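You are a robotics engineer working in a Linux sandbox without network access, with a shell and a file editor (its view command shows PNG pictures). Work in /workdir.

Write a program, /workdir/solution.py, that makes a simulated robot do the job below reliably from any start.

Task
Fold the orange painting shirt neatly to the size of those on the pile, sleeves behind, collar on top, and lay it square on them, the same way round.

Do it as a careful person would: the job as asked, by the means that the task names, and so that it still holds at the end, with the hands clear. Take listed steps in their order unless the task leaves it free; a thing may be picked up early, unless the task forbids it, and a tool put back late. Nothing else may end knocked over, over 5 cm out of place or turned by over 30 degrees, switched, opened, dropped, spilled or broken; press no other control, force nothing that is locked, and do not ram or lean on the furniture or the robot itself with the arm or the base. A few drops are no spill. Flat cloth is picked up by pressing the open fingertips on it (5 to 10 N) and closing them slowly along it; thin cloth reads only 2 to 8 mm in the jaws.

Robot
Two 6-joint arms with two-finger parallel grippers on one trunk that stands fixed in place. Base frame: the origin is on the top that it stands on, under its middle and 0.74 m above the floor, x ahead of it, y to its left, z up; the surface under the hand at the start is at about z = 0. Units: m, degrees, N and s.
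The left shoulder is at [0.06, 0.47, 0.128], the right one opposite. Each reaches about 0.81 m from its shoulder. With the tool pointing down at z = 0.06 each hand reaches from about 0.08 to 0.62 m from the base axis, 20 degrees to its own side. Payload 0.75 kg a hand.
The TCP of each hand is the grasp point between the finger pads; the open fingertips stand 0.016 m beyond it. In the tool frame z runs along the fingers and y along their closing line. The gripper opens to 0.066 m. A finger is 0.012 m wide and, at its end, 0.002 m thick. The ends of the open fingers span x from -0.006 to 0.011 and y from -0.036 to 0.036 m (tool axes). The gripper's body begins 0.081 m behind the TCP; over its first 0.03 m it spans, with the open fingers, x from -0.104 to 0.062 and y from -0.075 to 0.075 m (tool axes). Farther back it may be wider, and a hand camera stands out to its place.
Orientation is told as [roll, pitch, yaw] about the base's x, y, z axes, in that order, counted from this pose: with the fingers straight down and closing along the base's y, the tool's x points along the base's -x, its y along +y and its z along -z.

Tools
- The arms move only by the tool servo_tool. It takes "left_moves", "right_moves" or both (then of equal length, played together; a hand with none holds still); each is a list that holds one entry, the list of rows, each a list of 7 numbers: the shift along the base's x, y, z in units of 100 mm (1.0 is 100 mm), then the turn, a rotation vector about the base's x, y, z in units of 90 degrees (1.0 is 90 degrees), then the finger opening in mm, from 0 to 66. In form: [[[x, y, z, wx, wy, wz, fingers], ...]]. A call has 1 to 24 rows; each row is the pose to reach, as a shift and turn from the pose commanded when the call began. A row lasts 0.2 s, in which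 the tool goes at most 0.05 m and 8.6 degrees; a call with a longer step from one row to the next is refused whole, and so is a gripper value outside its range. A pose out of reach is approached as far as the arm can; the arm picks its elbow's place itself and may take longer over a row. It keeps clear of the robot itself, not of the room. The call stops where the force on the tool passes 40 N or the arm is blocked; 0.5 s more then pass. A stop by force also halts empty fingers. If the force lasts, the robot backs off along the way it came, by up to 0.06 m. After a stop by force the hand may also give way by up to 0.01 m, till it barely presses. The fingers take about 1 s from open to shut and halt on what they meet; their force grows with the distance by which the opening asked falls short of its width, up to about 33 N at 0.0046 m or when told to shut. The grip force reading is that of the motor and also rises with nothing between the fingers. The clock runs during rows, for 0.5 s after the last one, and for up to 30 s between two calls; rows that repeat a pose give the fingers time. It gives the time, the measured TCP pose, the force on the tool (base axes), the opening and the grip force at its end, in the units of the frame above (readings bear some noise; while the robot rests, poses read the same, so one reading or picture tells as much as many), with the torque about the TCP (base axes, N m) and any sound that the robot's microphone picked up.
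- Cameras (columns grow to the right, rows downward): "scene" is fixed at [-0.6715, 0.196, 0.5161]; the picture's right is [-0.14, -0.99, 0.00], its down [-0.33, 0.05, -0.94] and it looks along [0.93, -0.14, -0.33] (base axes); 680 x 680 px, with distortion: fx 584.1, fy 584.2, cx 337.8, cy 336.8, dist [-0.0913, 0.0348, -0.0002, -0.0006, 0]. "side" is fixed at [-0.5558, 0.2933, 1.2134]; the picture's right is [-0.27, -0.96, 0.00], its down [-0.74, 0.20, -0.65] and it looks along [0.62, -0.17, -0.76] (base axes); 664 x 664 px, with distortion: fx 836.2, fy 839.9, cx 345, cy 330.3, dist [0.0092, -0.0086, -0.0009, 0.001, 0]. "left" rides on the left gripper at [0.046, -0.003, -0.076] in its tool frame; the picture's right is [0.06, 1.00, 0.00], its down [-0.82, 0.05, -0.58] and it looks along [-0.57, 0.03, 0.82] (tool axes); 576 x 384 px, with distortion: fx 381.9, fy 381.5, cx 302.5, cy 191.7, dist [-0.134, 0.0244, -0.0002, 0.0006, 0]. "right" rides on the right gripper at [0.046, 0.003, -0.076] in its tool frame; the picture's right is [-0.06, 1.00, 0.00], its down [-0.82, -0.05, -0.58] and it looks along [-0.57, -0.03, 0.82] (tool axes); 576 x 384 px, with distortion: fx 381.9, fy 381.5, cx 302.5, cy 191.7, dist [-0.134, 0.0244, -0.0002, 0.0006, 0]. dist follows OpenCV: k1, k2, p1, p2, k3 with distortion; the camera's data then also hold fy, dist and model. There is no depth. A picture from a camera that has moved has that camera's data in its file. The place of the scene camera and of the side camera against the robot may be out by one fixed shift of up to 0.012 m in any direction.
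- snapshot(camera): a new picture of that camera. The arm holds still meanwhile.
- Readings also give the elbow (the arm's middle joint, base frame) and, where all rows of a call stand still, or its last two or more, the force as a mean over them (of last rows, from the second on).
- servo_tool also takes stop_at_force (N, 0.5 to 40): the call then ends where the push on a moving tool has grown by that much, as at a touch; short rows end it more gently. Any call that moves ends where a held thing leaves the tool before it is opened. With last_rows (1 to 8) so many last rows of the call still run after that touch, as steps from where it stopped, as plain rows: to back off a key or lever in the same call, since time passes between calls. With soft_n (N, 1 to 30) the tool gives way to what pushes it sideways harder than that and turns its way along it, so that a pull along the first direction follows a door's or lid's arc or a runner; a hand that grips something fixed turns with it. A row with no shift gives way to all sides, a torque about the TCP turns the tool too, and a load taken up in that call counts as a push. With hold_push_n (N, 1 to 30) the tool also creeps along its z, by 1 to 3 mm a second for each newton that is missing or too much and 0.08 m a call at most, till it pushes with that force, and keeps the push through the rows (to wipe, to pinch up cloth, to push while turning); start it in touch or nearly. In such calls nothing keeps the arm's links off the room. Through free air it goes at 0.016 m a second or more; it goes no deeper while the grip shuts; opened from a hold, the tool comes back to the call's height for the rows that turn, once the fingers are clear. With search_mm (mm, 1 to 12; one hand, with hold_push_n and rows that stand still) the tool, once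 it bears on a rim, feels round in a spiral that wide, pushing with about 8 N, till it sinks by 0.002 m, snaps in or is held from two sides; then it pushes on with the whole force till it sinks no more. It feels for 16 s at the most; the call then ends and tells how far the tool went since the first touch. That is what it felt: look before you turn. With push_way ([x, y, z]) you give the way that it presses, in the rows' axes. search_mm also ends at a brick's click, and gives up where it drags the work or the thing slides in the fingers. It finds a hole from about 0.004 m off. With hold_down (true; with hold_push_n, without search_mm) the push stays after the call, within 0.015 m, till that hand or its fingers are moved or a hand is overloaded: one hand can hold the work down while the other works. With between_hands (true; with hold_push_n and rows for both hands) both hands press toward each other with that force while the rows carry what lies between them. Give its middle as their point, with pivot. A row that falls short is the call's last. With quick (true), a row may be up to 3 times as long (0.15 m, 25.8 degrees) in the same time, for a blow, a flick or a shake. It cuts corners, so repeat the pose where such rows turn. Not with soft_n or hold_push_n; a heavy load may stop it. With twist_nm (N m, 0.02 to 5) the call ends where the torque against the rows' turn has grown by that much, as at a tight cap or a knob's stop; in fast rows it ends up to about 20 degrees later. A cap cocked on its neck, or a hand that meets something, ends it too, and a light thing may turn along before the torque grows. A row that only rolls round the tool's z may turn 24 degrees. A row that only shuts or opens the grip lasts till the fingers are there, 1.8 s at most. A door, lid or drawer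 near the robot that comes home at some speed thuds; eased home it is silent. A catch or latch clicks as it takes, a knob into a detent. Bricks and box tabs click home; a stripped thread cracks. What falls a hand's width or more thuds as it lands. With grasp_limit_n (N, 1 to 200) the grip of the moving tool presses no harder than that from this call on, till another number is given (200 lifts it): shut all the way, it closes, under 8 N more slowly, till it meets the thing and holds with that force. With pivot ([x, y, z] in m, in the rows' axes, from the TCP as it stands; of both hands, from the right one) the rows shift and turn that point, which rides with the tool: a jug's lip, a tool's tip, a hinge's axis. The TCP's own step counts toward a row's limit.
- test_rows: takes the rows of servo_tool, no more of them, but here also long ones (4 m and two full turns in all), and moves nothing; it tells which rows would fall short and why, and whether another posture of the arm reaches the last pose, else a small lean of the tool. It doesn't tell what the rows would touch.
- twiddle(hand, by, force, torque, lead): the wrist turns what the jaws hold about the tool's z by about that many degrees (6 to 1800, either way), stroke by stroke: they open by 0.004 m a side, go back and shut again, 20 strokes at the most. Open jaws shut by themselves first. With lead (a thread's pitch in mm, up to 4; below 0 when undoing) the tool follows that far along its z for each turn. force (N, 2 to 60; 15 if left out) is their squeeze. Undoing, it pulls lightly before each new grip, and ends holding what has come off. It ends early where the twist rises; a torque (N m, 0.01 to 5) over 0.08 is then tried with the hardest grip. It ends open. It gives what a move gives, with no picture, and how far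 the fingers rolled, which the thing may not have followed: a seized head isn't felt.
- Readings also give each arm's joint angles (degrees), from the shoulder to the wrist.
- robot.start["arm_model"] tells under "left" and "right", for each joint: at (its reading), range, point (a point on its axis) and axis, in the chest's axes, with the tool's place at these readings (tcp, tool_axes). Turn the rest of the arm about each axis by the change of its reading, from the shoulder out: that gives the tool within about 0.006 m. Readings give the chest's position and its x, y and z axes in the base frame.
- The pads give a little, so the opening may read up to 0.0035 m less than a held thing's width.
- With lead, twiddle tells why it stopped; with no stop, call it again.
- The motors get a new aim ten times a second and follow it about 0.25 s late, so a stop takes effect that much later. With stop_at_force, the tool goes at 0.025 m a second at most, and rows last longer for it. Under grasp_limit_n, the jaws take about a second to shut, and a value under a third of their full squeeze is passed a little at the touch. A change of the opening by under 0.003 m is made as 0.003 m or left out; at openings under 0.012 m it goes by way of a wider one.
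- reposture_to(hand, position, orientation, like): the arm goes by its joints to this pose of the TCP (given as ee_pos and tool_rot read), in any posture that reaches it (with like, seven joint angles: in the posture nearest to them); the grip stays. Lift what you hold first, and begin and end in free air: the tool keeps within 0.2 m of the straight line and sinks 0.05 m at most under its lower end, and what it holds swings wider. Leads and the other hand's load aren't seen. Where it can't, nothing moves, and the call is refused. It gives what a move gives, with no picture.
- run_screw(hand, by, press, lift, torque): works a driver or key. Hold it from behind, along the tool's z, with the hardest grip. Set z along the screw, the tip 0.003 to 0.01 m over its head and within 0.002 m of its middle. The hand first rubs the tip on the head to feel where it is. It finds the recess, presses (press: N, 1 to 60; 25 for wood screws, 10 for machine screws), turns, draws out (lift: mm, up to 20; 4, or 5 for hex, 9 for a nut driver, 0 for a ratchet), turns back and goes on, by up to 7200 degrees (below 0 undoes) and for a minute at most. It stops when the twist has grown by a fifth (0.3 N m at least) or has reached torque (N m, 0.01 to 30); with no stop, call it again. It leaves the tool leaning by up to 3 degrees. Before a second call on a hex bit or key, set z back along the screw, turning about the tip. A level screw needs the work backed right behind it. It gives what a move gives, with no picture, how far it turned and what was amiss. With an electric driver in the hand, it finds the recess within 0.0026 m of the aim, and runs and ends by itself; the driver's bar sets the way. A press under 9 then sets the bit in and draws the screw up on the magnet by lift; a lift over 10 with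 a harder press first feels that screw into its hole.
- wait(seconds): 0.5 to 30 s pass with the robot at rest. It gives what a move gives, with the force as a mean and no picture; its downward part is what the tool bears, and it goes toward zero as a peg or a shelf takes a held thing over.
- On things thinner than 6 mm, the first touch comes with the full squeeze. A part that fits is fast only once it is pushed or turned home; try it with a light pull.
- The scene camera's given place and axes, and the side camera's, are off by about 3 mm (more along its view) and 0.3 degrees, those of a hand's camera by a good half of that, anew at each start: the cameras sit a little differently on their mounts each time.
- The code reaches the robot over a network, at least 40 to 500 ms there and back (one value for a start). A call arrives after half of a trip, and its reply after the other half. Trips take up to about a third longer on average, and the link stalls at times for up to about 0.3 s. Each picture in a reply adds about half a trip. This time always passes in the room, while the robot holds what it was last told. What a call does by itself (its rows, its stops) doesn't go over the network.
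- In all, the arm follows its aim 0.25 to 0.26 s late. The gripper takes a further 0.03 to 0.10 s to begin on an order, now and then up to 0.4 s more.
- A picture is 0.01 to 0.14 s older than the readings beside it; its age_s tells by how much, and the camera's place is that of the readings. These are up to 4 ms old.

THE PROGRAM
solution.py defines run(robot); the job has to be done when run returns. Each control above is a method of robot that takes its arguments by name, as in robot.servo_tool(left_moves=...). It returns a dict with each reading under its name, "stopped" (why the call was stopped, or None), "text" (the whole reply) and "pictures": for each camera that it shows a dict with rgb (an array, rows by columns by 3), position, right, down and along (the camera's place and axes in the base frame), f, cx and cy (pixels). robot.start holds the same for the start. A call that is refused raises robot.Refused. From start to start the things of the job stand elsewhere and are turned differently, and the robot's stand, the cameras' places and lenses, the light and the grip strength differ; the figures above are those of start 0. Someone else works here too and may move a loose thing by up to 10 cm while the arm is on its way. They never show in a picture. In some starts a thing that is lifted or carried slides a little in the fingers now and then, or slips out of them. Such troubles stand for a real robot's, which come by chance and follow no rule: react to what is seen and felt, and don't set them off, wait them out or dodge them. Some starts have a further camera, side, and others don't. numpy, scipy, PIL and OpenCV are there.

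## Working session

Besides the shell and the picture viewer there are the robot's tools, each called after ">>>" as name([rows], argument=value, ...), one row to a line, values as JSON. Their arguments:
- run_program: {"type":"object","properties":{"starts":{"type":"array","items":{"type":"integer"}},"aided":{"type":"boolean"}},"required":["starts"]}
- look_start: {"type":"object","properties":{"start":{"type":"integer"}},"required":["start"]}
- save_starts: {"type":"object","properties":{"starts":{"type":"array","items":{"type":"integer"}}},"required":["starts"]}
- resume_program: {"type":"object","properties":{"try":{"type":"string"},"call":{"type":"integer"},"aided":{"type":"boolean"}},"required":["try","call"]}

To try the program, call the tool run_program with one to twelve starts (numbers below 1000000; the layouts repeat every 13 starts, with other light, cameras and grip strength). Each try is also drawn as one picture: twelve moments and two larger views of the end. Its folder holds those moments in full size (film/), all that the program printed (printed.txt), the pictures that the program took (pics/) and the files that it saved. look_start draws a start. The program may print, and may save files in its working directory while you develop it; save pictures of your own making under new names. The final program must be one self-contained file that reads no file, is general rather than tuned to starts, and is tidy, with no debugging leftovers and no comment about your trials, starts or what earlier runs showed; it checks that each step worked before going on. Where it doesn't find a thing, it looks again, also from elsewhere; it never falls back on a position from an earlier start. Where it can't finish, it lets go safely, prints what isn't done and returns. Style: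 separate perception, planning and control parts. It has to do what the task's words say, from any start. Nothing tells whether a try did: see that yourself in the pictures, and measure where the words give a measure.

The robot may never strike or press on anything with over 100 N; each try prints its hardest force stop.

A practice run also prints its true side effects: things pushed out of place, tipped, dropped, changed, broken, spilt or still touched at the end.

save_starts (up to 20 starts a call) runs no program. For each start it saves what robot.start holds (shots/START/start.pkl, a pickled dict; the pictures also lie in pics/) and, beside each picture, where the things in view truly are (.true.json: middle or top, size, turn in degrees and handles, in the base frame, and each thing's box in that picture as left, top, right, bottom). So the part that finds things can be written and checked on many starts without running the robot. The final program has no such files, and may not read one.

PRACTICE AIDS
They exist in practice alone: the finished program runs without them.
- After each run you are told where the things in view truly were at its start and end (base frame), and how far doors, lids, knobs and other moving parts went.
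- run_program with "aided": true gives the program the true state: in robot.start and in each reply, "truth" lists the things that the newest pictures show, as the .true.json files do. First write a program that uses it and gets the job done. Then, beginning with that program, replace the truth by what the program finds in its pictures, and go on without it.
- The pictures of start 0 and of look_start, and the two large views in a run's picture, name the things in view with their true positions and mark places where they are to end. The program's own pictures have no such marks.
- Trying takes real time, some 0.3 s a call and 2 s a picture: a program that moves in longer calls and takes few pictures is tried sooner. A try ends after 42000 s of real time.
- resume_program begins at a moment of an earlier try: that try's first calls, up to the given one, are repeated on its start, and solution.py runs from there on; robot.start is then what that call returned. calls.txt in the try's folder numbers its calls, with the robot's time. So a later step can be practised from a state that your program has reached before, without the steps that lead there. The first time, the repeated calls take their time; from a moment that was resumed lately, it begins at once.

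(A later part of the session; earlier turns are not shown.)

```bash
cd /workdir; wc -l dev/src/*; cat dev/build.sh; cat dev/src/00_geometry.py
```

```text
#!/bin/bash
cd /workdir
if [ $# = 0 ]; then cat src/*.py > solution.py; else cat src/*.py dev/hooks.py "$@" > solution.py; fi
cat src/*.py dev/hooks.py > dev/lib.py
python3 -m py_compile solution.py && echo built; datewc: 'dev/src/*': No such file or directory
cat: dev/src/00_geometry.py: No such file or directory
```

```bash
cd /workdir; cat dev/src/10_seeing.py
```

```text
cat: dev/src/10_seeing.py: No such file or directory
```

```bash
cd /workdir; wc -l src/*; cat src/00_geometry.py src/10_seeing.py
```

```text
   202 src/00_geometry.py
   189 src/10_seeing.py
   125 src/12_bench.py
   326 src/14_shirt.py
   253 src/20_reach.py
   309 src/25_moves.py
   129 src/27_folds.py
   197 src/30_control.py
   253 src/40_job.py
  1983 total
"""Spread out a crumpled T-shirt, fold it like those on the pile and lay it on them."""
import contextlib
import copy
import itertools

import cv2
import numpy as np
from scipy import ndimage
from scipy.optimize import least_squares
from scipy.spatial import cKDTree
from scipy.spatial.transform import Rotation

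# ======================================================================================
# Geometry: the arms and the cameras (metres and radians, base frame)
# ======================================================================================

HANDS = ("left", "right")
OTHER = {"left": "right", "right": "left"}
SIDE = {"left": 1.0, "right": -1.0}
SHOULDER = {hand: np.array([0.06, 0.47 * SIDE[hand], 0.1279]) for hand in HANDS}
UPPER_ARM, FOREARM, TOOL_LENGTH = 0.30594, 0.3, 0.1998
ELBOW_CRANK = np.radians(11.31)
# The wrist is kept bent one way, so that no path crosses its singular, straight posture.
JOINT_MIN = np.radians([-60, -98, 22, -160, 12, -167])
JOINT_MAX = np.radians([150, 67, 168, 160, 121, 167])
TOOL_DOWN = np.diag([-1.0, 1.0, -1.0])
FINGERTIP = 0.016
MAST_FOOT, ARM_FOOT = 0.052, 0.108
# Balls (x, y, z, radius in the tool frame) that cover the gripper.
GRIPPER_BALLS = np.array([
    [0, 0, -0.01, 0.015], [0, 0, -0.05, 0.03], [0, 0.05, -0.097, 0.028], [0, -0.05, -0.097, 0.028],
    [-0.078, 0, -0.11, 0.038], [0.044, 0, -0.088, 0.022], [0, 0, -0.14, 0.042], [0, 0, -0.2, 0.042]])
BALL_RADII = np.r_[GRIPPER_BALLS[:, 3], 0.035, 0.035, 0.035, 0.05]
OPEN_HAND_RADII = np.r_[0.042, 0.055, BALL_RADII[2:]]
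UP = np.array([0.0, 0.0, 1.0])


class Trouble(Exception):
    """A step could not be done."""


def norm(v):
    return np.linalg.norm(v, axis=-1)


def unit(v):
    return v / np.maximum(norm(v), 1e-9)[..., None]


def heading(angle):
    return np.stack([np.cos(angle), np.sin(angle)], -1)


def bearing(v):
    return np.arctan2(v[..., 1], v[..., 0])


def across(v):
    """The plane vector turned a quarter to the left."""
    return np.stack([-v[..., 1], v[..., 0]], -1)


def wrap(angle, period=2 * np.pi):
    return (angle + period / 2) % period - period / 2


def at_height(xy, z):
    x, y, z = np.broadcast_arrays(np.asarray(xy)[..., 0], np.asarray(xy)[..., 1], z)
    return np.stack([x, y, z], -1).astype(float)


class Frame:
    """A place and a heading on the table, or an array of such."""

    def __init__(self, origin, angle):
        self.origin, self.angle = np.asarray(origin, float), np.asarray(angle, float)
        self.ahead = heading(self.angle)

    def turned(self, local):
        local = np.asarray(local, float)
        return local[..., :1] * self.ahead + local[..., 1:] * across(self.ahead)

    def to_table(self, local):
        return self.origin + self.turned(local)

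    def to_local(self, xy):
        x, y = np.moveaxis(xy - self.origin, -1, 0)
        cos, sin = np.moveaxis(self.ahead, -1, 0)
        return np.stack([x * cos + y * sin, y * cos - x * sin], -1)

    def beyond(self, xy):
        """How far points lie ahead of the line that runs across the heading."""
        return self.to_local(xy)[..., 0]

    def mirror(self, xy):
        return xy - 2 * self.beyond(xy)[..., None] * self.ahead


def turn(axis, angle):
    """Rotation matrices about a coordinate axis (0, 1 or 2)."""
    angle = np.asarray(angle, float)
    i, j = (axis + 1) % 3, (axis + 2) % 3
    matrix = np.zeros(angle.shape + (3, 3))
    matrix[..., axis, axis] = 1
    matrix[..., i, i] = matrix[..., j, j] = np.cos(angle)
    matrix[..., j, i] = np.sin(angle)
    matrix[..., i, j] = -np.sin(angle)
    return matrix


def turn_between(start, end):
    return Rotation.from_matrix(end @ np.swapaxes(start, -1, -2)).as_rotvec()


def arm_chain(hand, q):
    """Elbow, TCP and tool axes at the joint angles q."""
    sense = -SIDE[hand]
    swing = turn(2, sense * q[..., 0])
    elbow = SHOULDER[hand] + UPPER_ARM * (swing @ turn(1, q[..., 1] + ELBOW_CRANK))[..., 2]
    forearm = swing @ turn(1, q[..., 1] + q[..., 2])
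    axes = forearm @ turn(2, sense * q[..., 3]) @ turn(1, q[..., 4]) @ turn(2, sense * q[..., 5])
    return elbow, elbow + FOREARM * forearm[..., 2] + TOOL_LENGTH * axes[..., 2], axes


def tool_pose(hand, q):
    return arm_chain(hand, q)[1:]


def joints_for(hand, tcp, axes):
    """Joint angles for tool poses, and whether the arm can take them."""
    sense = -SIDE[hand]
    wrist = tcp - TOOL_LENGTH * axes[..., 2] - SHOULDER[hand]
    span = np.maximum(norm(wrist), 1e-3)
    bend = np.arccos(np.clip((span ** 2 - UPPER_ARM ** 2 - FOREARM ** 2) / (2 * UPPER_ARM * FOREARM), -1, 1))
    rise = np.arccos(np.clip((span ** 2 + UPPER_ARM ** 2 - FOREARM ** 2) / (2 * UPPER_ARM * span), -1, 1))
    upper = np.arctan2(norm(wrist[..., :2]), wrist[..., 2]) - rise
    swing = bearing(wrist)
    rest = np.swapaxes(turn(2, swing) @ turn(1, upper + bend), -1, -2) @ axes
    q = np.stack([sense * swing, upper - ELBOW_CRANK, bend + ELBOW_CRANK,
                  sense * np.arctan2(rest[..., 1, 2], rest[..., 0, 2]),
                  np.arccos(np.clip(rest[..., 2, 2], -1, 1)),
                  sense * np.arctan2(rest[..., 2, 1], -rest[..., 2, 0])], -1)
    return q, np.all((q > JOINT_MIN) & (q < JOINT_MAX), -1)


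def tool_axes(yaw, lean):
    """Fingers that close level, across the heading yaw, and point down, tilted toward it by lean."""
    return turn(2, yaw) @ turn(1, np.pi - np.asarray(lean))


def arm_balls(hand, q):
    """Centres of the balls that cover the gripper and the forearm."""
    elbow, tcp, axes = arm_chain(hand, q)
    gripper = tcp[..., None, :] + GRIPPER_BALLS[:, :3] @ np.swapaxes(axes, -1, -2)
    wrist = gripper[..., -1:, :]
    forearm = wrist + (elbow[..., None, :] - wrist) * np.array([0.22, 0.45, 0.7, 1.0])[:, None]
    return np.concatenate([gripper, forearm], -2)


def gap_between_arms(left_q, right_q):
    left, right = arm_balls("left", left_q), arm_balls("right", right_q)
    gaps = norm(left[..., :, None, :] - right[..., None, :, :]) - OPEN_HAND_RADII[:, None] - OPEN_HAND_RADII
    return gaps.min((-1, -2))


class View:
    """A picture from the camera on a hand whose joints read so, with the camera's place and lens."""

    def __init__(self, picture, hand, joints):
        self.rgb = np.ascontiguousarray(picture["rgb"], np.uint8)
        self.position = np.asarray(picture["position"], float)
        self.axes = np.column_stack([picture["right"], picture["down"], picture["along"]])
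        self.focal = np.array([picture["f"], picture.get("fy", picture["f"])])
        self.centre = np.array([picture["cx"], picture["cy"]])
        self.distortion = np.asarray(picture.get("dist", np.zeros(5)), float)
        tcp, axes = tool_pose(hand, joints)
        self.hand, self.joints = hand, joints
        self.mount = axes.T @ (self.position - tcp), axes.T @ self.axes

    def correct(self, errors):
        """Move the camera to where it is with these errors of six joints and of its mount's turn."""
        tcp, axes = tool_pose(self.hand, self.joints + errors[:6])
        self.position = tcp + axes @ self.mount[0]
        self.axes = axes @ cv2.Rodrigues(errors[6:9].copy())[0] @ self.mount[1]

    def project(self, points):
        local = (points - self.position) @ self.axes
        depth = np.maximum(local[..., 2], 1e-3)
        x, y = local[..., 0] / depth, local[..., 1] / depth
        k1, k2, p1, p2, k3 = self.distortion
        r2 = x * x + y * y
        gain = 1 + r2 * (k1 + r2 * (k2 + r2 * k3))
        bent = np.stack([x * gain + 2 * p1 * x * y + p2 * (r2 + 2 * x * x),
                         y * gain + 2 * p2 * x * y + p1 * (r2 + 2 * y * y)], -1)
        return np.where((r2 < 1.6)[..., None], bent * self.focal + self.centre, -1e4)

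    def sample(self, points, image=None):
        """The picture (or an image of its size) at a grid of points; black where they are out of view."""
        pixels = self.project(points).astype(np.float32)
        return cv2.remap(self.rgb if image is None else image, pixels, None, cv2.INTER_LINEAR)


# ======================================================================================
# Perception: colours, the map of the table and the calibration of the arms
# ======================================================================================

CELL = 0.002
MAP_ORIGIN = np.array([-0.26, -0.66])
MAP_SHAPE = (490, 660)
MAP_XY = MAP_ORIGIN + CELL * np.stack(np.indices(MAP_SHAPE), -1)


def to_cells(xy):
    return (np.asarray(xy)[..., :2] - MAP_ORIGIN) / CELL


def read_map(layer, xy):
    cells = to_cells(xy)
    return ndimage.map_coordinates(layer, cells.reshape(-1, 2).T, order=1, mode="nearest").reshape(cells.shape[:-1])


def polygon_mask(polygon):
    mask = np.zeros(MAP_SHAPE, np.uint8)
    cv2.fillPoly(mask, [np.rint(to_cells(polygon)[:, ::-1] * 8).astype(np.int32)], 1, shift=3)
    return mask > 0


def depth_inside(mask):
    """How far each cell lies inside the mask; below zero outside it."""
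    inside = cv2.distanceTransform(mask.astype(np.uint8), cv2.DIST_L2, 5)
    outside = cv2.distanceTransform((~mask).astype(np.uint8), cv2.DIST_L2, 5)
    return CELL * np.where(mask, inside - 0.5, 0.5 - outside)


def disc(radius):
    return cv2.getStructuringElement(cv2.MORPH_ELLIPSE, (2 * radius + 1, 2 * radius + 1))


def morph(mask, operation, radius):
    return cv2.morphologyEx(mask.astype(np.uint8), operation, disc(radius)) > 0


def blobs(mask, least):
    """The connected parts of a mask that have at least so many cells, the largest first."""
    _, labels, stats, _ = cv2.connectedComponentsWithStats(mask.astype(np.uint8))
    sizes = stats[1:, cv2.CC_STAT_AREA]
    return [labels == i + 1 for i in np.argsort(-sizes) if sizes[i] >= least]


def outline(mask):
    contours, _ = cv2.findContours(mask.astype(np.uint8), cv2.RETR_EXTERNAL, cv2.CHAIN_APPROX_NONE)
    return MAP_ORIGIN + CELL * max(contours, key=len)[:, 0, ::-1]


def hull(points):
    """The convex hull, counter-clockwise."""
    return cv2.convexHull(np.float32(points))[:, 0].astype(float)


def box(low, high):
    return np.array([[low[0], low[1]], [high[0], low[1]], [high[0], high[1]], [low[0], high[1]]])


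def lattice(low, high, step):
    return np.stack(np.meshgrid(*[np.arange(a, b + step / 2, step) for a, b in zip(low, high)], indexing="ij"), -1)


def around(polygon, step):
    """Points all round a polygon, at most step apart."""
    return np.concatenate([np.linspace(a, b, int(np.ceil(norm(b - a) / step)), endpoint=False)
                           for a, b in zip(polygon, np.roll(polygon, -1, 0))])


class WhiteBalance:
    """Takes a camera's colour cast out of its pictures, going by the white table."""

    def __init__(self):
        self.casts = []

    def apply(self, view):
        colours = view.sample(at_height(lattice([0.1, -0.5], [0.38, 0.5], 0.01), 0)).reshape(-1, 3).astype(float)
        colours = colours[colours.min(1) > 20]
        if len(colours) > 300:
            colours = colours[colours[:, 1] >= np.percentile(colours[:, 1], 60)]
            self.casts.append(np.median(colours / colours[:, 1:2], 0))
        if self.casts:
            view.rgb = np.clip(view.rgb / np.median(self.casts, 0), 0, 255).astype(np.uint8)


def is_orange(rgb):
    hue, saturation, value = cv2.split(cv2.cvtColor(rgb, cv2.COLOR_RGB2HSV))
    return ((hue < 14) | (hue > 176)) & (saturation > 80) & (value > 42)


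def is_blue(rgb):
    red, green, blue = cv2.split(rgb.astype(np.float32))
    return (blue > 1.36 * green + 6) & (blue > 1.15 * red) & (blue > 70)


def clear_of_fingers(view):
    """Where the picture is not covered by the open fingers of its own hand (255), with a rim of zeros."""
    mask = np.zeros(view.rgb.shape[:2], np.uint8)
    mask[3:-3, 3:-3] = 255
    for finger in ([(0, 124), (184, 85), (190, 130), (92, 384), (0, 384)],
                   [(576, 145), (428, 100), (417, 144), (494, 384), (576, 384)]):
        corners = np.array(finger)
        if view.hand == "right":
            corners[:, 0] = 606 - corners[:, 0]
            corners[corners[:, 0] == 30] += (-30, 9)
        cv2.fillPoly(mask, [corners.astype(np.int32)], 0)
    return mask


def find_flower(view, height, near=None):
    """The middle of the largest whole flower print on the plane at that height, or None."""
    rgb = view.sample(at_height(MAP_XY, height))
    for petals in blobs(is_blue(rgb), 300):
        heart = ndimage.binary_fill_holes(petals) & ~petals
        warmth = np.clip(rgb[..., 0].astype(float) - rgb[..., 2], 0, None)[heart]
        if petals.sum() > 3500 or (warmth > 40).sum() < 12:
            continue
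        middle = np.average(MAP_XY[heart], axis=0, weights=warmth)
        if norm(middle - MAP_XY[petals].mean(0)) < 0.012 and (near is None or norm(middle - near) < 0.16):
            return middle
    return None


def print_marks(views, flower):
    """Three marks on the pile's print, and their pixels in each hand view that shows it."""
    half, step = 85, 0.001
    offsets = step * (np.stack(np.indices((2 * half + 1, 2 * half + 1))[::-1], -1) - half)
    patches = []
    for view in views:
        middle = find_flower(view, flower[2], flower[:2])
        if middle is not None:
            points = at_height(middle + offsets, flower[2])
            shade = cv2.GaussianBlur(np.log(view.sample(points)[..., 1].astype(np.float32) + 5), (0, 0), 1.5)
            clear = (view.sample(points, clear_of_fingers(view)) == 255).astype(np.uint8)
            patches.append((unit(view.position - flower)[2] + clear[30:-30, 30:-30].mean(), view, middle, shade, clear))
    marks = np.array([[0, 0], [45, 0], [0, 45]])
    sightings = []
    if patches:
        template = max(patches, key=lambda patch: patch[0])[3][half - 44:half + 45, half - 44:half + 45].copy()
    for _, view, middle, shade, clear in patches:
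        warp = np.float32([[1, 0, half - 44], [0, 1, half - 44]])
        try:
            match, warp = cv2.findTransformECC(template, shade, warp, cv2.MOTION_AFFINE, (3, 60, 1e-5), clear, 3)
        except cv2.error:
            continue
        if match > 0.9:
            found = (marks + 44) @ warp[:, :2].T + warp[:, 2] - half
            sightings.append((view, view.project(at_height(middle + step * found, flower[2]))))
    return at_height(step * marks, 0), sightings


def fit_joint_errors(views, flower):
    """The errors of the joint readings that make all views of the pile's print agree.

    Gives the errors by hand, the print's place, and the views that agree with it.
    """
    spread = np.radians([1.0, 0.8, 0.6, 2.5, 2.0, 3.0, 0.15, 0.15, 0.15])
    values = np.zeros(27)

    def errors_of(values):
        return {"left": values[:9] * spread, "right": values[9:18] * spread}

    def misses(values):
        errors, shifts = errors_of(values), values[18:].reshape(3, 3)
        points = flower + 0.05 * shifts[0] + marks + 0.004 * shifts * [[0], [1], [1]]
        for view, _ in sightings:
            view.correct(errors[view.hand])
        return np.array([view.project(points) - pixels for view, pixels in sightings])

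    def residuals(values):
        miss = misses(values)
        return np.r_[miss[:, 0].ravel() / 0.6, (miss[:, 1:] - miss[:, :1]).ravel() / 0.5, values]

    for _ in range(2):
        marks, sightings = print_marks(views, flower)
        if len(sightings) < 4:
            return errors_of(values), flower, []
        values[18:] = 0
        values = least_squares(residuals, values, max_nfev=6).x
        values = least_squares(residuals, values, loss="cauchy", f_scale=3, max_nfev=25).x
        agreeing = [view for (view, _), miss in zip(sightings, misses(values)) if norm(miss[0]) < 2.5]
        flower = flower + 0.05 * values[18:21]
        for view in views:
            view.correct(errors_of(values)[view.hand])
    return errors_of(values), flower, agreeing
```

```bash
cd /workdir; cat src/12_bench.py
```

```text
# ======================================================================================
# Perception: the pile and the table
# ======================================================================================

USUAL_PILE_HEIGHT = 0.036
FLOWER_TO_COLLAR = 0.18
# The rounded rear end and sides of a shirt on the pile reach this much farther than they are seen to from above.
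ROUND_END, ROUND_SIDES = 0.013, 0.004
TABLE_HALF_WIDTH = 0.55


def find_chest(view, height, near=None):
    """The frame of a folded shirt's top (from its flower toward its collar), or None."""
    flower = find_flower(view, height, near)
    if flower is None:
        return None
    angles = np.radians(np.arange(0, 360, 2.5))
    rings = at_height(flower + np.arange(0.028, 0.042, 0.001)[:, None, None] * heading(angles), height)
    if view.sample(rings, clear_of_fingers(view)).min() < 255:
        return None
    petal = np.angle(-(view.sample(rings)[..., 1] * np.exp(8j * angles)).sum()) / 8
    frames = [Frame(flower, wrap(petal + i * np.pi / 4)) for i in range(8)]
    shoulders = lattice([0.075, -0.065], [0.14, 0.065], 0.005)
    shares = [is_orange(view.sample(at_height(frame.to_table(shoulders), height))).mean() for frame in frames]
    return frames[np.argmax(shares)] if max(shares) > 0.85 else None


def measure_top(view, chest, height):
    """How far a folded shirt reaches behind its flower and how wide it is; None unless it is seen whole."""
    local = lattice([-0.12, -0.15], [0.22, 0.15], CELL)
    points = at_height(chest.to_table(local), height)
    cloth = blobs(is_orange(view.sample(points)), 1)[0]
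    clear = view.sample(points, clear_of_fingers(view)) == 255
    if not ndimage.binary_erosion(clear, iterations=2)[cloth].all():
        return None
    band = cloth[np.abs(local[:, 0, 0] - 0.1) < 0.03]
    width = 2 * CELL * min(np.median(half.sum(1)) for half in np.array_split(band, 2, axis=1))
    return ROUND_END - np.percentile(local[cloth][:, 0], 0.3), ROUND_SIDES + width


class Pile:
    """The folded shirts. Their frame lies at the top one's flower and heads toward its collar."""

    def __init__(self, frame, height, tail, width):
        self.frame, self.height, self.tail, self.width = frame, height, tail, width
        self.length = tail + FLOWER_TO_COLLAR

    def corners(self, margin=0.0):
        half = self.width / 2 + margin
        return self.frame.to_table(box([-self.tail - margin, -half], [FLOWER_TO_COLLAR + margin, half]))

    def distance(self, xy):
        middle = [(FLOWER_TO_COLLAR - self.tail) / 2, 0]
        excess = np.abs(self.frame.to_local(xy) - middle) - [self.length / 2, self.width / 2]
        return norm(np.maximum(excess, 0)) + np.minimum(excess.max(-1), 0)

    def shadow(self, view, height):
        """The cells of the plane at that height which the pile covers or hides from the camera."""
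        corners, camera = self.corners(0.014), view.position
        cast = camera[:2] + (corners - camera[:2]) * (camera[2] - height) / (camera[2] - self.height)
        return polygon_mask(hull(np.vstack([corners, cast])))


def find_pile(views, height, near=None):
    """The pile, placed by the view that looks most steeply down on it, or None."""
    found = []
    for view in views:
        chest = find_chest(view, height, near)
        size = chest and measure_top(view, chest, height)
        if size and 0.02 < size[0] < 0.1 and 0.14 < size[1] < 0.25:
            found.append((unit(view.position - at_height(chest.origin, height))[2], chest, size))
    if not found:
        return None
    _, chest, _ = max(found, key=lambda entry: entry[0])
    return Pile(chest, height, *np.percentile([size for _, _, size in found], 25, axis=0))


def find_table_ends(views):
    """The x of the table's back and front ends, each with whether a wall may stand there."""
    steps, counts, falls = (np.zeros(MAP_SHAPE[0]) for _ in range(3))
    points, rows = at_height(MAP_XY, 0), MAP_XY[:, 0, 0]
    for view in views:
        rgb = view.sample(points)
        usable = (view.sample(points, clear_of_fingers(view)) == 255) & ~is_orange(rgb)
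        usable &= (unit(view.position - points)[..., 2] > 0.5) & (np.abs(MAP_XY[..., 1]) < 0.4)
        usable = morph(usable, cv2.MORPH_ERODE, 10)
        shade = cv2.blur(np.log(rgb.mean(-1) + 8), (9, 1))
        steps += (usable & (np.ptp([np.roll(shade, i, 0) for i in range(-3, 4)], axis=0) > 0.1)).sum(1)
        falls += (usable & (np.abs(np.roll(shade, 8, 0) - np.roll(shade, -8, 0)) > 0.5)).sum(1)
        counts += usable.sum(1)
    steps, falls = steps / (counts + 10), falls / (counts + 10)
    ends = []
    for outward in (np.nonzero(rows < -0.02)[0][::-1], np.nonzero(rows > 0.3)[0]):
        edge = outward[steps[outward] > 0.6]
        if len(edge):
            edge = edge[np.abs(edge - edge[0]) <= 8]
            ends.append((rows[edge].mean(), falls[edge].mean() < 0.5))
        else:
            ends.append((rows[[outward[0], *outward[counts[outward] > 30]][-1]], True))
    return ends


class Bench:
    """The table with the pile. The folder is the hand on the free half, the stacker the one beside the pile."""

    def __init__(self, pile, ends):
        self.pile = pile
        (self.back, wall_behind), (self.front, wall_ahead) = ends
        self.walls = self.back - (0 if wall_behind else 0.2), self.front + (0 if wall_ahead else 0.25)
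        self.folder = "left" if pile.corners().mean(0)[1] < 0 else "right"
        self.stacker = OTHER[self.folder]
        self.side = SIDE[self.folder]

    def on_table(self, xy):
        """How far points lie inside the table's rim."""
        x, y = np.moveaxis(xy, -1, 0)
        return np.minimum(np.minimum(x - self.back, self.front - x), TABLE_HALF_WIDTH - np.abs(y))

    def clearance(self, xy):
        """How far points are from what stands on the table or beside it."""
        return np.min([norm(xy) - MAST_FOOT, self.pile.distance(xy) - 0.012,
                       xy[..., 0] - self.walls[0], self.walls[1] - xy[..., 0],
                       *[norm(xy - SHOULDER[hand][:2]) - ARM_FOOT for hand in HANDS]], 0)
```

```bash
cd /workdir; cat src/14_shirt.py
```

```text
# ======================================================================================
# Perception: the shirt
# ======================================================================================

# The flat pattern: along from the middle of the hem toward the collar, and across.
HEM_CORNER, ARMPIT, CUFF_LOW, CUFF_TOP, SHOULDER_SEAM, COLLAR_TIP, NAPE = np.array(
    [[0, 0.155], [0.256, 0.157], [0.244, 0.197], [0.33, 0.251], [0.395, 0.136], [0.44, 0.052], [0.427, 0]])
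HALF_PATTERN = np.array([HEM_CORNER, ARMPIT, CUFF_LOW, CUFF_TOP, SHOULDER_SEAM, [0.428, 0.064], COLLAR_TIP,
                         [0.429, 0.035]])
PATTERN = np.vstack([HALF_PATTERN, NAPE, HALF_PATTERN[::-1] * [1, -1]])
PATTERN_RIM = around(PATTERN, 0.02)
PATTERN_DEPTH = depth_inside(polygon_mask(PATTERN)) - CELL / 2
# The rounded edge of a fold lies this far inside the line about which the cloth is mirrored.
FOLD_LOSS = 0.006
# Freshly folded, the shirt is about this high, and its flower lies at this place of the pattern.
PACKET_HEIGHT, FLOWER = 0.036, np.array([0.27, 0])
# The hands that carry the collar over the strip see its hem from this far back.
HEM_VIEW = 0.115


class Sight:
    """The shirt's silhouette on a level plane, each cell from the camera that sees it best."""

    def __init__(self, bench, height):
        self.bench, self.height = bench, height
        self.views = []
        self.rgb = np.zeros(MAP_SHAPE + (3,), np.uint8)
        self.quality = np.zeros(MAP_SHAPE)
        self.ground = (bench.on_table(MAP_XY) > 0.004) & (bench.clearance(MAP_XY) > 0.004)
        self.cloth = self.depth = self.outline = self.petals = self.unknown = self.leeway = self.rim = None

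    def add(self, view):
        points = at_height(MAP_XY, self.height)
        rgb = view.sample(points)
        robot = morph(~(is_orange(rgb) | is_blue(rgb)) & (rgb.max(-1) < 88), cv2.MORPH_OPEN, 3)
        clear = (view.sample(points, clear_of_fingers(view)) == 255) & ~morph(robot, cv2.MORPH_DILATE, 3)
        quality = (clear & ~self.bench.pile.shadow(view, self.height)) * unit(view.position - points)[..., 2]
        better = (quality > np.maximum(self.quality, 0.5)) & self.ground
        self.rgb[better], self.quality[better] = rgb[better], quality[better]
        self.views.append(view)
        self.trace_cloth()

    def trace_cloth(self):
        blue = is_blue(self.rgb)
        parts = blobs(morph(morph(is_orange(self.rgb) | blue, cv2.MORPH_CLOSE, 2), cv2.MORPH_OPEN, 1), 150)
        parts = [part for part in parts if blue[part].mean() < 0.5]
        if parts:
            self.cloth = ndimage.binary_fill_holes(parts[0])
            self.depth, self.outline = depth_inside(self.cloth), outline(self.cloth)
            self.petals = morph(blue, cv2.MORPH_OPEN, 2) & polygon_mask(hull(self.outline))
            self.unknown = ((self.quality == 0) | (depth_inside(self.petals) > -0.042)) & ~self.cloth
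            may_hide = self.depth > np.where(self.bench.on_table(MAP_XY) > 0.004, -0.025, -0.1)
            self.leeway = depth_inside(self.cloth | (self.unknown & may_hide))
            rim = self.outline[::3]
            known = read_map(depth_inside(self.unknown), rim) < -0.006
            self.rim = rim[known] if known.sum() > 10 else rim

    def gaps(self):
        """The cells that have still to be looked at."""
        wanted = (self.quality < 0.8) & self.ground & (self.bench.clearance(MAP_XY) > 0.02)
        if self.cloth is not None:
            wanted &= (self.depth > -0.012) & ((self.depth < 0.02) | (self.quality == 0))
        return morph(wanted, cv2.MORPH_OPEN, 2)

    def share(self):
        """The silhouette's area against that of the flat shirt."""
        return 0.0 if self.cloth is None else self.cloth.sum() / (PATTERN_DEPTH > -CELL / 2).sum()

    def shows_print(self):
        return self.petals.sum() > 120

    def corners(self):
        """The points of the outline that stick out: their indices, and how sharp they are (0.5 if square)."""
        window = disc(14).astype(np.float32)
        filled = cv2.filter2D(self.cloth.astype(np.float32), -1, window / window.sum())
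        sharpness = ndimage.gaussian_filter1d(1 - 2 * read_map(filled, self.outline), 1.5, mode="wrap")
        peaks = (sharpness == ndimage.maximum_filter1d(sharpness, 21, mode="wrap")) & (sharpness > 0.08)
        peaks[np.argmax(sharpness)] = True
        return np.nonzero(peaks)[0], sharpness[peaks]

    def ranked_corners(self, merit):
        """The corners, those first that are sharp, clear of the pile and of high merit (a function of their places)."""
        indices, sharpness = self.corners()
        corners = self.outline[indices]
        return corners[np.argsort(2 * (self.bench.pile.distance(corners) < 0.035) - merit(corners) - 0.06 * sharpness)]

    def stitches(self):
        """For each point of the outline, how clearly (0 to 1) the dark line of a hem runs along it."""
        rim = ndimage.gaussian_filter1d(self.outline, 2, axis=0, mode="wrap")
        inward = across(unit(ndimage.gaussian_filter1d(self.outline, 3, axis=0, order=1, mode="wrap")))
        points = rim[:, None] + np.linspace(0.006, 0.022, 17)[:, None] * inward[:, None]
        shade = ndimage.gaussian_filter1d(read_map(np.log(self.rgb[..., 0] + 5.0), points), 3, axis=0, mode="wrap")
        groove = np.minimum(shade[:, :-8], shade[:, 8:]) - shade[:, 4:-4]
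        return np.clip((groove.max(1) - 0.02) / 0.05, 0, 1)

    def grip_at(self, corner):
        """Where to pinch a corner: a frame just inside it that heads out of the cloth."""
        middle = MAP_XY[self.cloth & (norm(MAP_XY - corner) < 0.03)].mean(0)
        return Frame(middle, bearing(corner - middle))

    def bite(self, point, outward, depth):
        """The place on a line through the point that lies so deep inside the cloth's edge; farther in where the
        fingers would have no room at the edge."""
        line = point + np.arange(0.025, -0.1, -0.001)[:, None] * outward
        fit = (read_map(self.leeway, line + depth * outward) > 0) & (self.bench.on_table(line) > 0.034)
        fit &= norm(line + 0.01 * outward) > MAST_FOOT + 0.032
        return line[np.argmax(fit)] if fit.any() else point

    def corner_near(self, expected, outward):
        """The point of the silhouette that stands for a corner expected there."""
        return self.outline[np.argmax((self.outline - expected) @ outward - 0.5 * norm(self.outline - expected))]


class Lie:
    """How the shirt lies: the pattern's frame, its stretch and shear, and the lines (frames that head out of
    the cloth) about which parts of it are folded over."""

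    def __init__(self, frame, folds=(), strain=(0, 0, 0)):
        self.frame, self.folds, self.strain = frame, list(folds), np.asarray(strain, float)
        self.warp = np.array([[1 + strain[0], 0], [strain[2], 1 + strain[1]]])

    def place(self, pattern_points):
        """Where points of the pattern would lie without the folds."""
        return self.frame.to_table(np.asarray(pattern_points) @ self.warp)

    def in_pattern(self, xy):
        return self.frame.to_local(xy) @ np.linalg.inv(self.warp)

    def flat_depth(self, xy):
        return read_map(PATTERN_DEPTH, self.in_pattern(xy))

    def depth(self, xy):
        """How far points lie inside the silhouette that the shirt has if it lies so."""
        depth = np.max([self.flat_depth(xy)] + [self.flat_depth(fold.mirror(xy)) for fold in self.folds], 0)
        for fold in self.folds:
            depth = np.minimum(depth, -fold.beyond(xy) - FOLD_LOSS)
        return depth

    def lack(self, sight, pattern_points=PATTERN_RIM):
        """How far points of the pattern fall outside the cloth that is seen."""
        xy = self.place(pattern_points)
        for fold in self.folds:
            beyond = fold.beyond(xy)
            xy = xy - (beyond + np.maximum(np.abs(beyond), FOLD_LOSS))[..., None] * fold.ahead
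        return np.maximum(-read_map(sight.leeway, xy), 0)

    def misfit(self, sight, stride=1):
        """The mean distance between the two silhouettes."""
        return sum(np.minimum(np.abs(misses), 0.03).mean(-1)
                   for misses in (self.depth(sight.rim[::2 * stride]), self.lack(sight, PATTERN_RIM[::stride])))

    def refined(self, sight):
        """The lie near this one that fits the silhouette best."""
        def varied(change):
            folds = [Frame(fold.to_table([shift, 0]), fold.angle + 4 * swing)
                     for fold, (shift, swing) in zip(self.folds, change[6:].reshape(-1, 2))]
            return Lie(Frame(self.frame.origin + change[:2], self.frame.angle + 4 * change[2]), folds, 4 * change[3:6])

        def residuals(change):
            lie = varied(change)
            misses = np.r_[lie.depth(sight.rim), lie.lack(sight)]
            return np.r_[misses / np.hypot(1, misses / 0.005) ** 0.7, [0.8, 0.8, 0.3] * lie.strain, 0.2 * change]

        start = np.r_[0, 0, 0, self.strain / 4, np.zeros(2 * len(self.folds))]
        return varied(least_squares(residuals, start, x_scale=0.01, max_nfev=30).x)


class Flank:
    """A guess at one side of the shirt: two corners of the outline as its hem corner and the top of its cuff.

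    sign tells on which side of the pattern it lies; the doubt is small if the cloth between and beside the corners
    is shaped and stitched as a side seam and a sleeve are.
    """

    def __init__(self, sight, stitches, hem, cuff, sign, hem_sharpness):
        def stray(anchor, pattern_anchor, *stations):
            line = np.concatenate([np.linspace(a, b, 8) for a, b in zip(stations, stations[1:])])
            points = Frame(anchor, angle + swings[:, None]).to_table((line - pattern_anchor) * [1, sign])
            return np.minimum(np.abs(read_map(sight.depth, points)), 0.03).mean(1)

        def stitched(index, first, last):
            return stitches.take(index + sign * np.arange(first, last), mode="wrap").mean()

        self.hem, self.cuff, self.sign = sight.outline[hem], sight.outline[cuff], sign
        chord, swings = (CUFF_TOP - HEM_CORNER) * [1, sign], np.radians(np.arange(-30, 31, 3))
        angle = bearing(self.cuff - self.hem) - bearing(chord)
        seam = stray(self.hem, HEM_CORNER, HEM_CORNER, ARMPIT - [0.04, 0]) + 0.01 * np.abs(swings)
        sleeve = (stray(self.cuff, CUFF_TOP, CUFF_TOP, CUFF_LOW, ARMPIT, ARMPIT - [0.04, 0])
                  + stray(self.cuff, CUFF_TOP, CUFF_TOP, SHOULDER_SEAM) + 0.02 * np.abs(swings))
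        self.body = Frame(self.hem, angle + swings[np.argmin(seam)])
        self.sleeve = Frame(self.cuff, angle + swings[np.argmin(sleeve)])
        self.doubt = (seam.min() + sleeve.min() + 0.15 * abs(norm(self.cuff - self.hem) - 0.335)
                      + 0.01 * (1 - stitched(cuff, 3, 33)) + 0.006 * stitched(cuff, -50, -5)
                      + 0.009 * stitched(hem, -90, -5) + 0.02 * max(0.4 - hem_sharpness, 0))


def find_flanks(sight):
    """All guesses at a side of the shirt, the likeliest first."""
    stitches, corners = sight.stitches(), list(zip(*sight.corners()))
    return sorted((Flank(sight, stitches, hem, cuff, sign, sharpness)
                   for (hem, sharpness), (cuff, _), sign in itertools.product(corners, corners, (1, -1))
                   if 0.24 < norm(sight.outline[hem] - sight.outline[cuff]) < 0.39), key=lambda flank: flank.doubt)


def fit_flat(sight):
    """The flat lie that explains the silhouette best."""
    angles = np.radians(np.arange(0, 360, 5))
    origins = Frame(MAP_XY[sight.cloth].mean(0), angles).to_table([-0.22, 0])
    misfits = Lie(Frame(origins[:, None], angles[:, None])).misfit(sight)
    return min((Lie(Frame(origins[i], angles[i])).refined(sight) for i in np.argsort(misfits)[:4]),
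               key=lambda lie: lie.misfit(sight))


def is_flat(sight, lie, ease=0.0):
    """Whether the shirt's body lies as the pattern does, whatever the sleeves do; ease (m) widens the limits."""
    lanes, lack = np.abs(PATTERN_RIM[:, 1]), lie.lack(sight)
    body, excess = lack[lanes < ARMPIT[1] + 0.003], np.maximum(-lie.depth(sight.rim), 0)
    return (body.mean() + excess.mean() < 0.0044 + ease / 2 and max(body.max(), excess.max()) < 0.03 + 2 * ease
            and lack[lanes < 0.11].max() < 0.015 + ease and np.abs(lie.strain).max() < 0.07)


class Oblong:
    """The box round a silhouette with two straight sides. Its frame lies at its rear end and heads along its middle
    to the tips of the collar; the bulge tells how far anything sticks out at its sides or rear."""

    def __init__(self, sight, angle):
        self.sight, self.frame = sight, Frame(MAP_XY[sight.cloth].mean(0), angle)
        for _ in range(3):
            along = self.frame.beyond(sight.outline)
            stations = np.linspace(along.min() + 0.02, along.max() - 0.055, 61)
            apart = sight.bench.pile.distance(self.places(stations[:, None], np.linspace(-0.1, 0.1, 7))).min(1)
            stations = stations[apart >= min(0.025, np.percentile(apart, 75))]
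            right, left = self.limits(stations, 1)
            self.width = np.median(left - right)
            plain = np.argsort(np.abs(left - right - self.width))[:3 * len(stations) // 4]
            slope, offset = np.polyfit(stations[plain], (left + right)[plain] / 2, 1)
            self.frame = Frame(self.frame.to_table([0, offset]), self.frame.angle + np.arctan(slope))
        lanes = np.linspace(0.02, 0.08, 31) * [[1], [-1]]
        rear = np.percentile(self.limits(lanes[:, -10:])[0], 30)
        self.frame = Frame(self.frame.to_table([rear, 0]), self.frame.angle)
        front = self.limits(lanes)[1]
        self.tips = np.column_stack([front.max(1), lanes[[0, 1], front.argmax(1)]])
        self.length, self.collar_lane = self.tips.mean(0)
        local = self.frame.to_local(sight.outline)
        self.bulge = max(np.abs(local[:, 1]).max() - self.width / 2, -local[:, 0].min())

    def limits(self, offsets, axis=0):
        """Where the cloth begins and ends on lines that run along an axis of the frame, at these offsets from it."""
        steps = np.arange(-0.3, 0.5, 0.001)
        local = np.stack(np.broadcast_arrays(steps, np.asarray(offsets)[..., None]), -1)
        inside = read_map(self.sight.depth, self.frame.to_table(np.roll(local, axis, -1))) > 0
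        return steps[inside.argmax(-1)], steps[::-1][inside[..., ::-1].argmax(-1)]

    def lanes(self, station, inset):
        """Two offsets from the middle that lie so far inside the cloth's sides at a station."""
        return np.array(self.limits(station, 1)) + [inset, -inset]

    def places(self, stations, lanes):
        return self.frame.to_table(np.stack(np.broadcast_arrays(stations, lanes), -1))

    def corners(self):
        return box([0, -self.width / 2], [self.length, self.width / 2])


def find_hem(views, pile, expected):
    """The frame of a strip that lies about as expected, from pictures of its hem end; None if that is not clear."""
    xy = expected.to_table(lattice([-0.08, -0.17], [HEM_VIEW - 0.045, 0.17], CELL))
    cloth = np.any([is_orange(view.sample(at_height(xy, 0.008))) for view in views], 0) & (pile.distance(xy) > 0.01)
    cloth = morph(cloth, cv2.MORPH_OPEN, 2)
    lanes = np.nonzero(cloth[:-10].any(0))[0]
    if len(lanes) < 40:
        return None
    ends = expected.to_local(xy[cloth.argmax(0)[lanes], lanes])
    ends = ends[np.abs(ends[:, 0] - np.median(ends[:, 0])) < 0.025][6:-6]
    if len(ends) < 25:
        return None
    hem = Frame(expected.to_table(ends.mean(0)), expected.angle - np.arctan(np.polyfit(*ends.T[::-1], 1)[0]))
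    local = hem.to_local(xy[cloth])
    right, left = np.percentile(local[local[:, 0] < 0.03, 1], [1, 99])
    if abs(left - right - pile.width + 0.02) > 0.04 or abs(hem.angle - expected.angle) > 0.45:
        return None
    middle = hem.to_table([-CELL / 2, (left + right) / 2])
    swing = -expected.to_local(middle)[1] / pile.length
    return Frame(middle, (hem.angle + expected.angle + swing) / 2)


class Packet(Oblong):
    """The folded shirt, made from a strip that had its collar in a certain lane.

    The skew tells how far its upper half lies to the left of the lower one, the stray how far its collar ends from
    where the chest says it should. Where the pile hides the collar's tips, the chest stands in for them.
    """

    def __init__(self, sight, chest, strip_lane):
        super().__init__(sight, chest.angle)
        self.chest, self.strip_lane = chest, strip_lane
        neckline = chest.to_table(np.vstack([COLLAR_TIP * [[1, 1], [1, -1]], NAPE]) - FLOWER)
        self.collar_free = sight.bench.pile.distance(neckline).min() > 0.02
        expected = self.frame.to_local(neckline[:2])
        if not self.collar_free:
            self.tips, self.length = expected, expected[:, 0].mean()
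        self.collar_lane = (self.tips[:, 1].mean() + expected[:, 1].mean()) / 2
        self.stray = max(np.abs(self.tips - expected)[:, 0].max(), -read_map(sight.leeway, neckline[2]))
        self.skew = 2 * (self.collar_lane + strip_lane)

    def is_sound(self, pile, ease):
        """Whether it is neat, apart from how its halves lie on each other."""
        return (-0.021 - ease < self.width - pile.width < 0.021 + ease + abs(self.skew) / 4
                and self.bulge < 0.012 + ease and self.stray < 0.017 + ease)

    def is_square(self, pile, ease):
        return (abs(self.length - pile.length) < 0.016 + ease and abs(self.skew) < 0.026 + 2 * ease
                and abs(self.collar_lane) < 0.016 + ease)

    def frame_with(self, chest):
        """Where the packet lies if its chest is seen there."""
        return Frame(chest.to_table(self.chest.to_local(self.frame.origin)),
                     self.frame.angle + chest.angle - self.chest.angle)


def overhang(view, pile):
    """How far cloth reaches beyond the pile's edges."""
    cloth = morph(is_orange(view.sample(at_height(MAP_XY, pile.height + PACKET_HEIGHT / 2))), cv2.MORPH_OPEN, 1)
    return pile.distance(outline(blobs(cloth, 1)[0])).max()
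```

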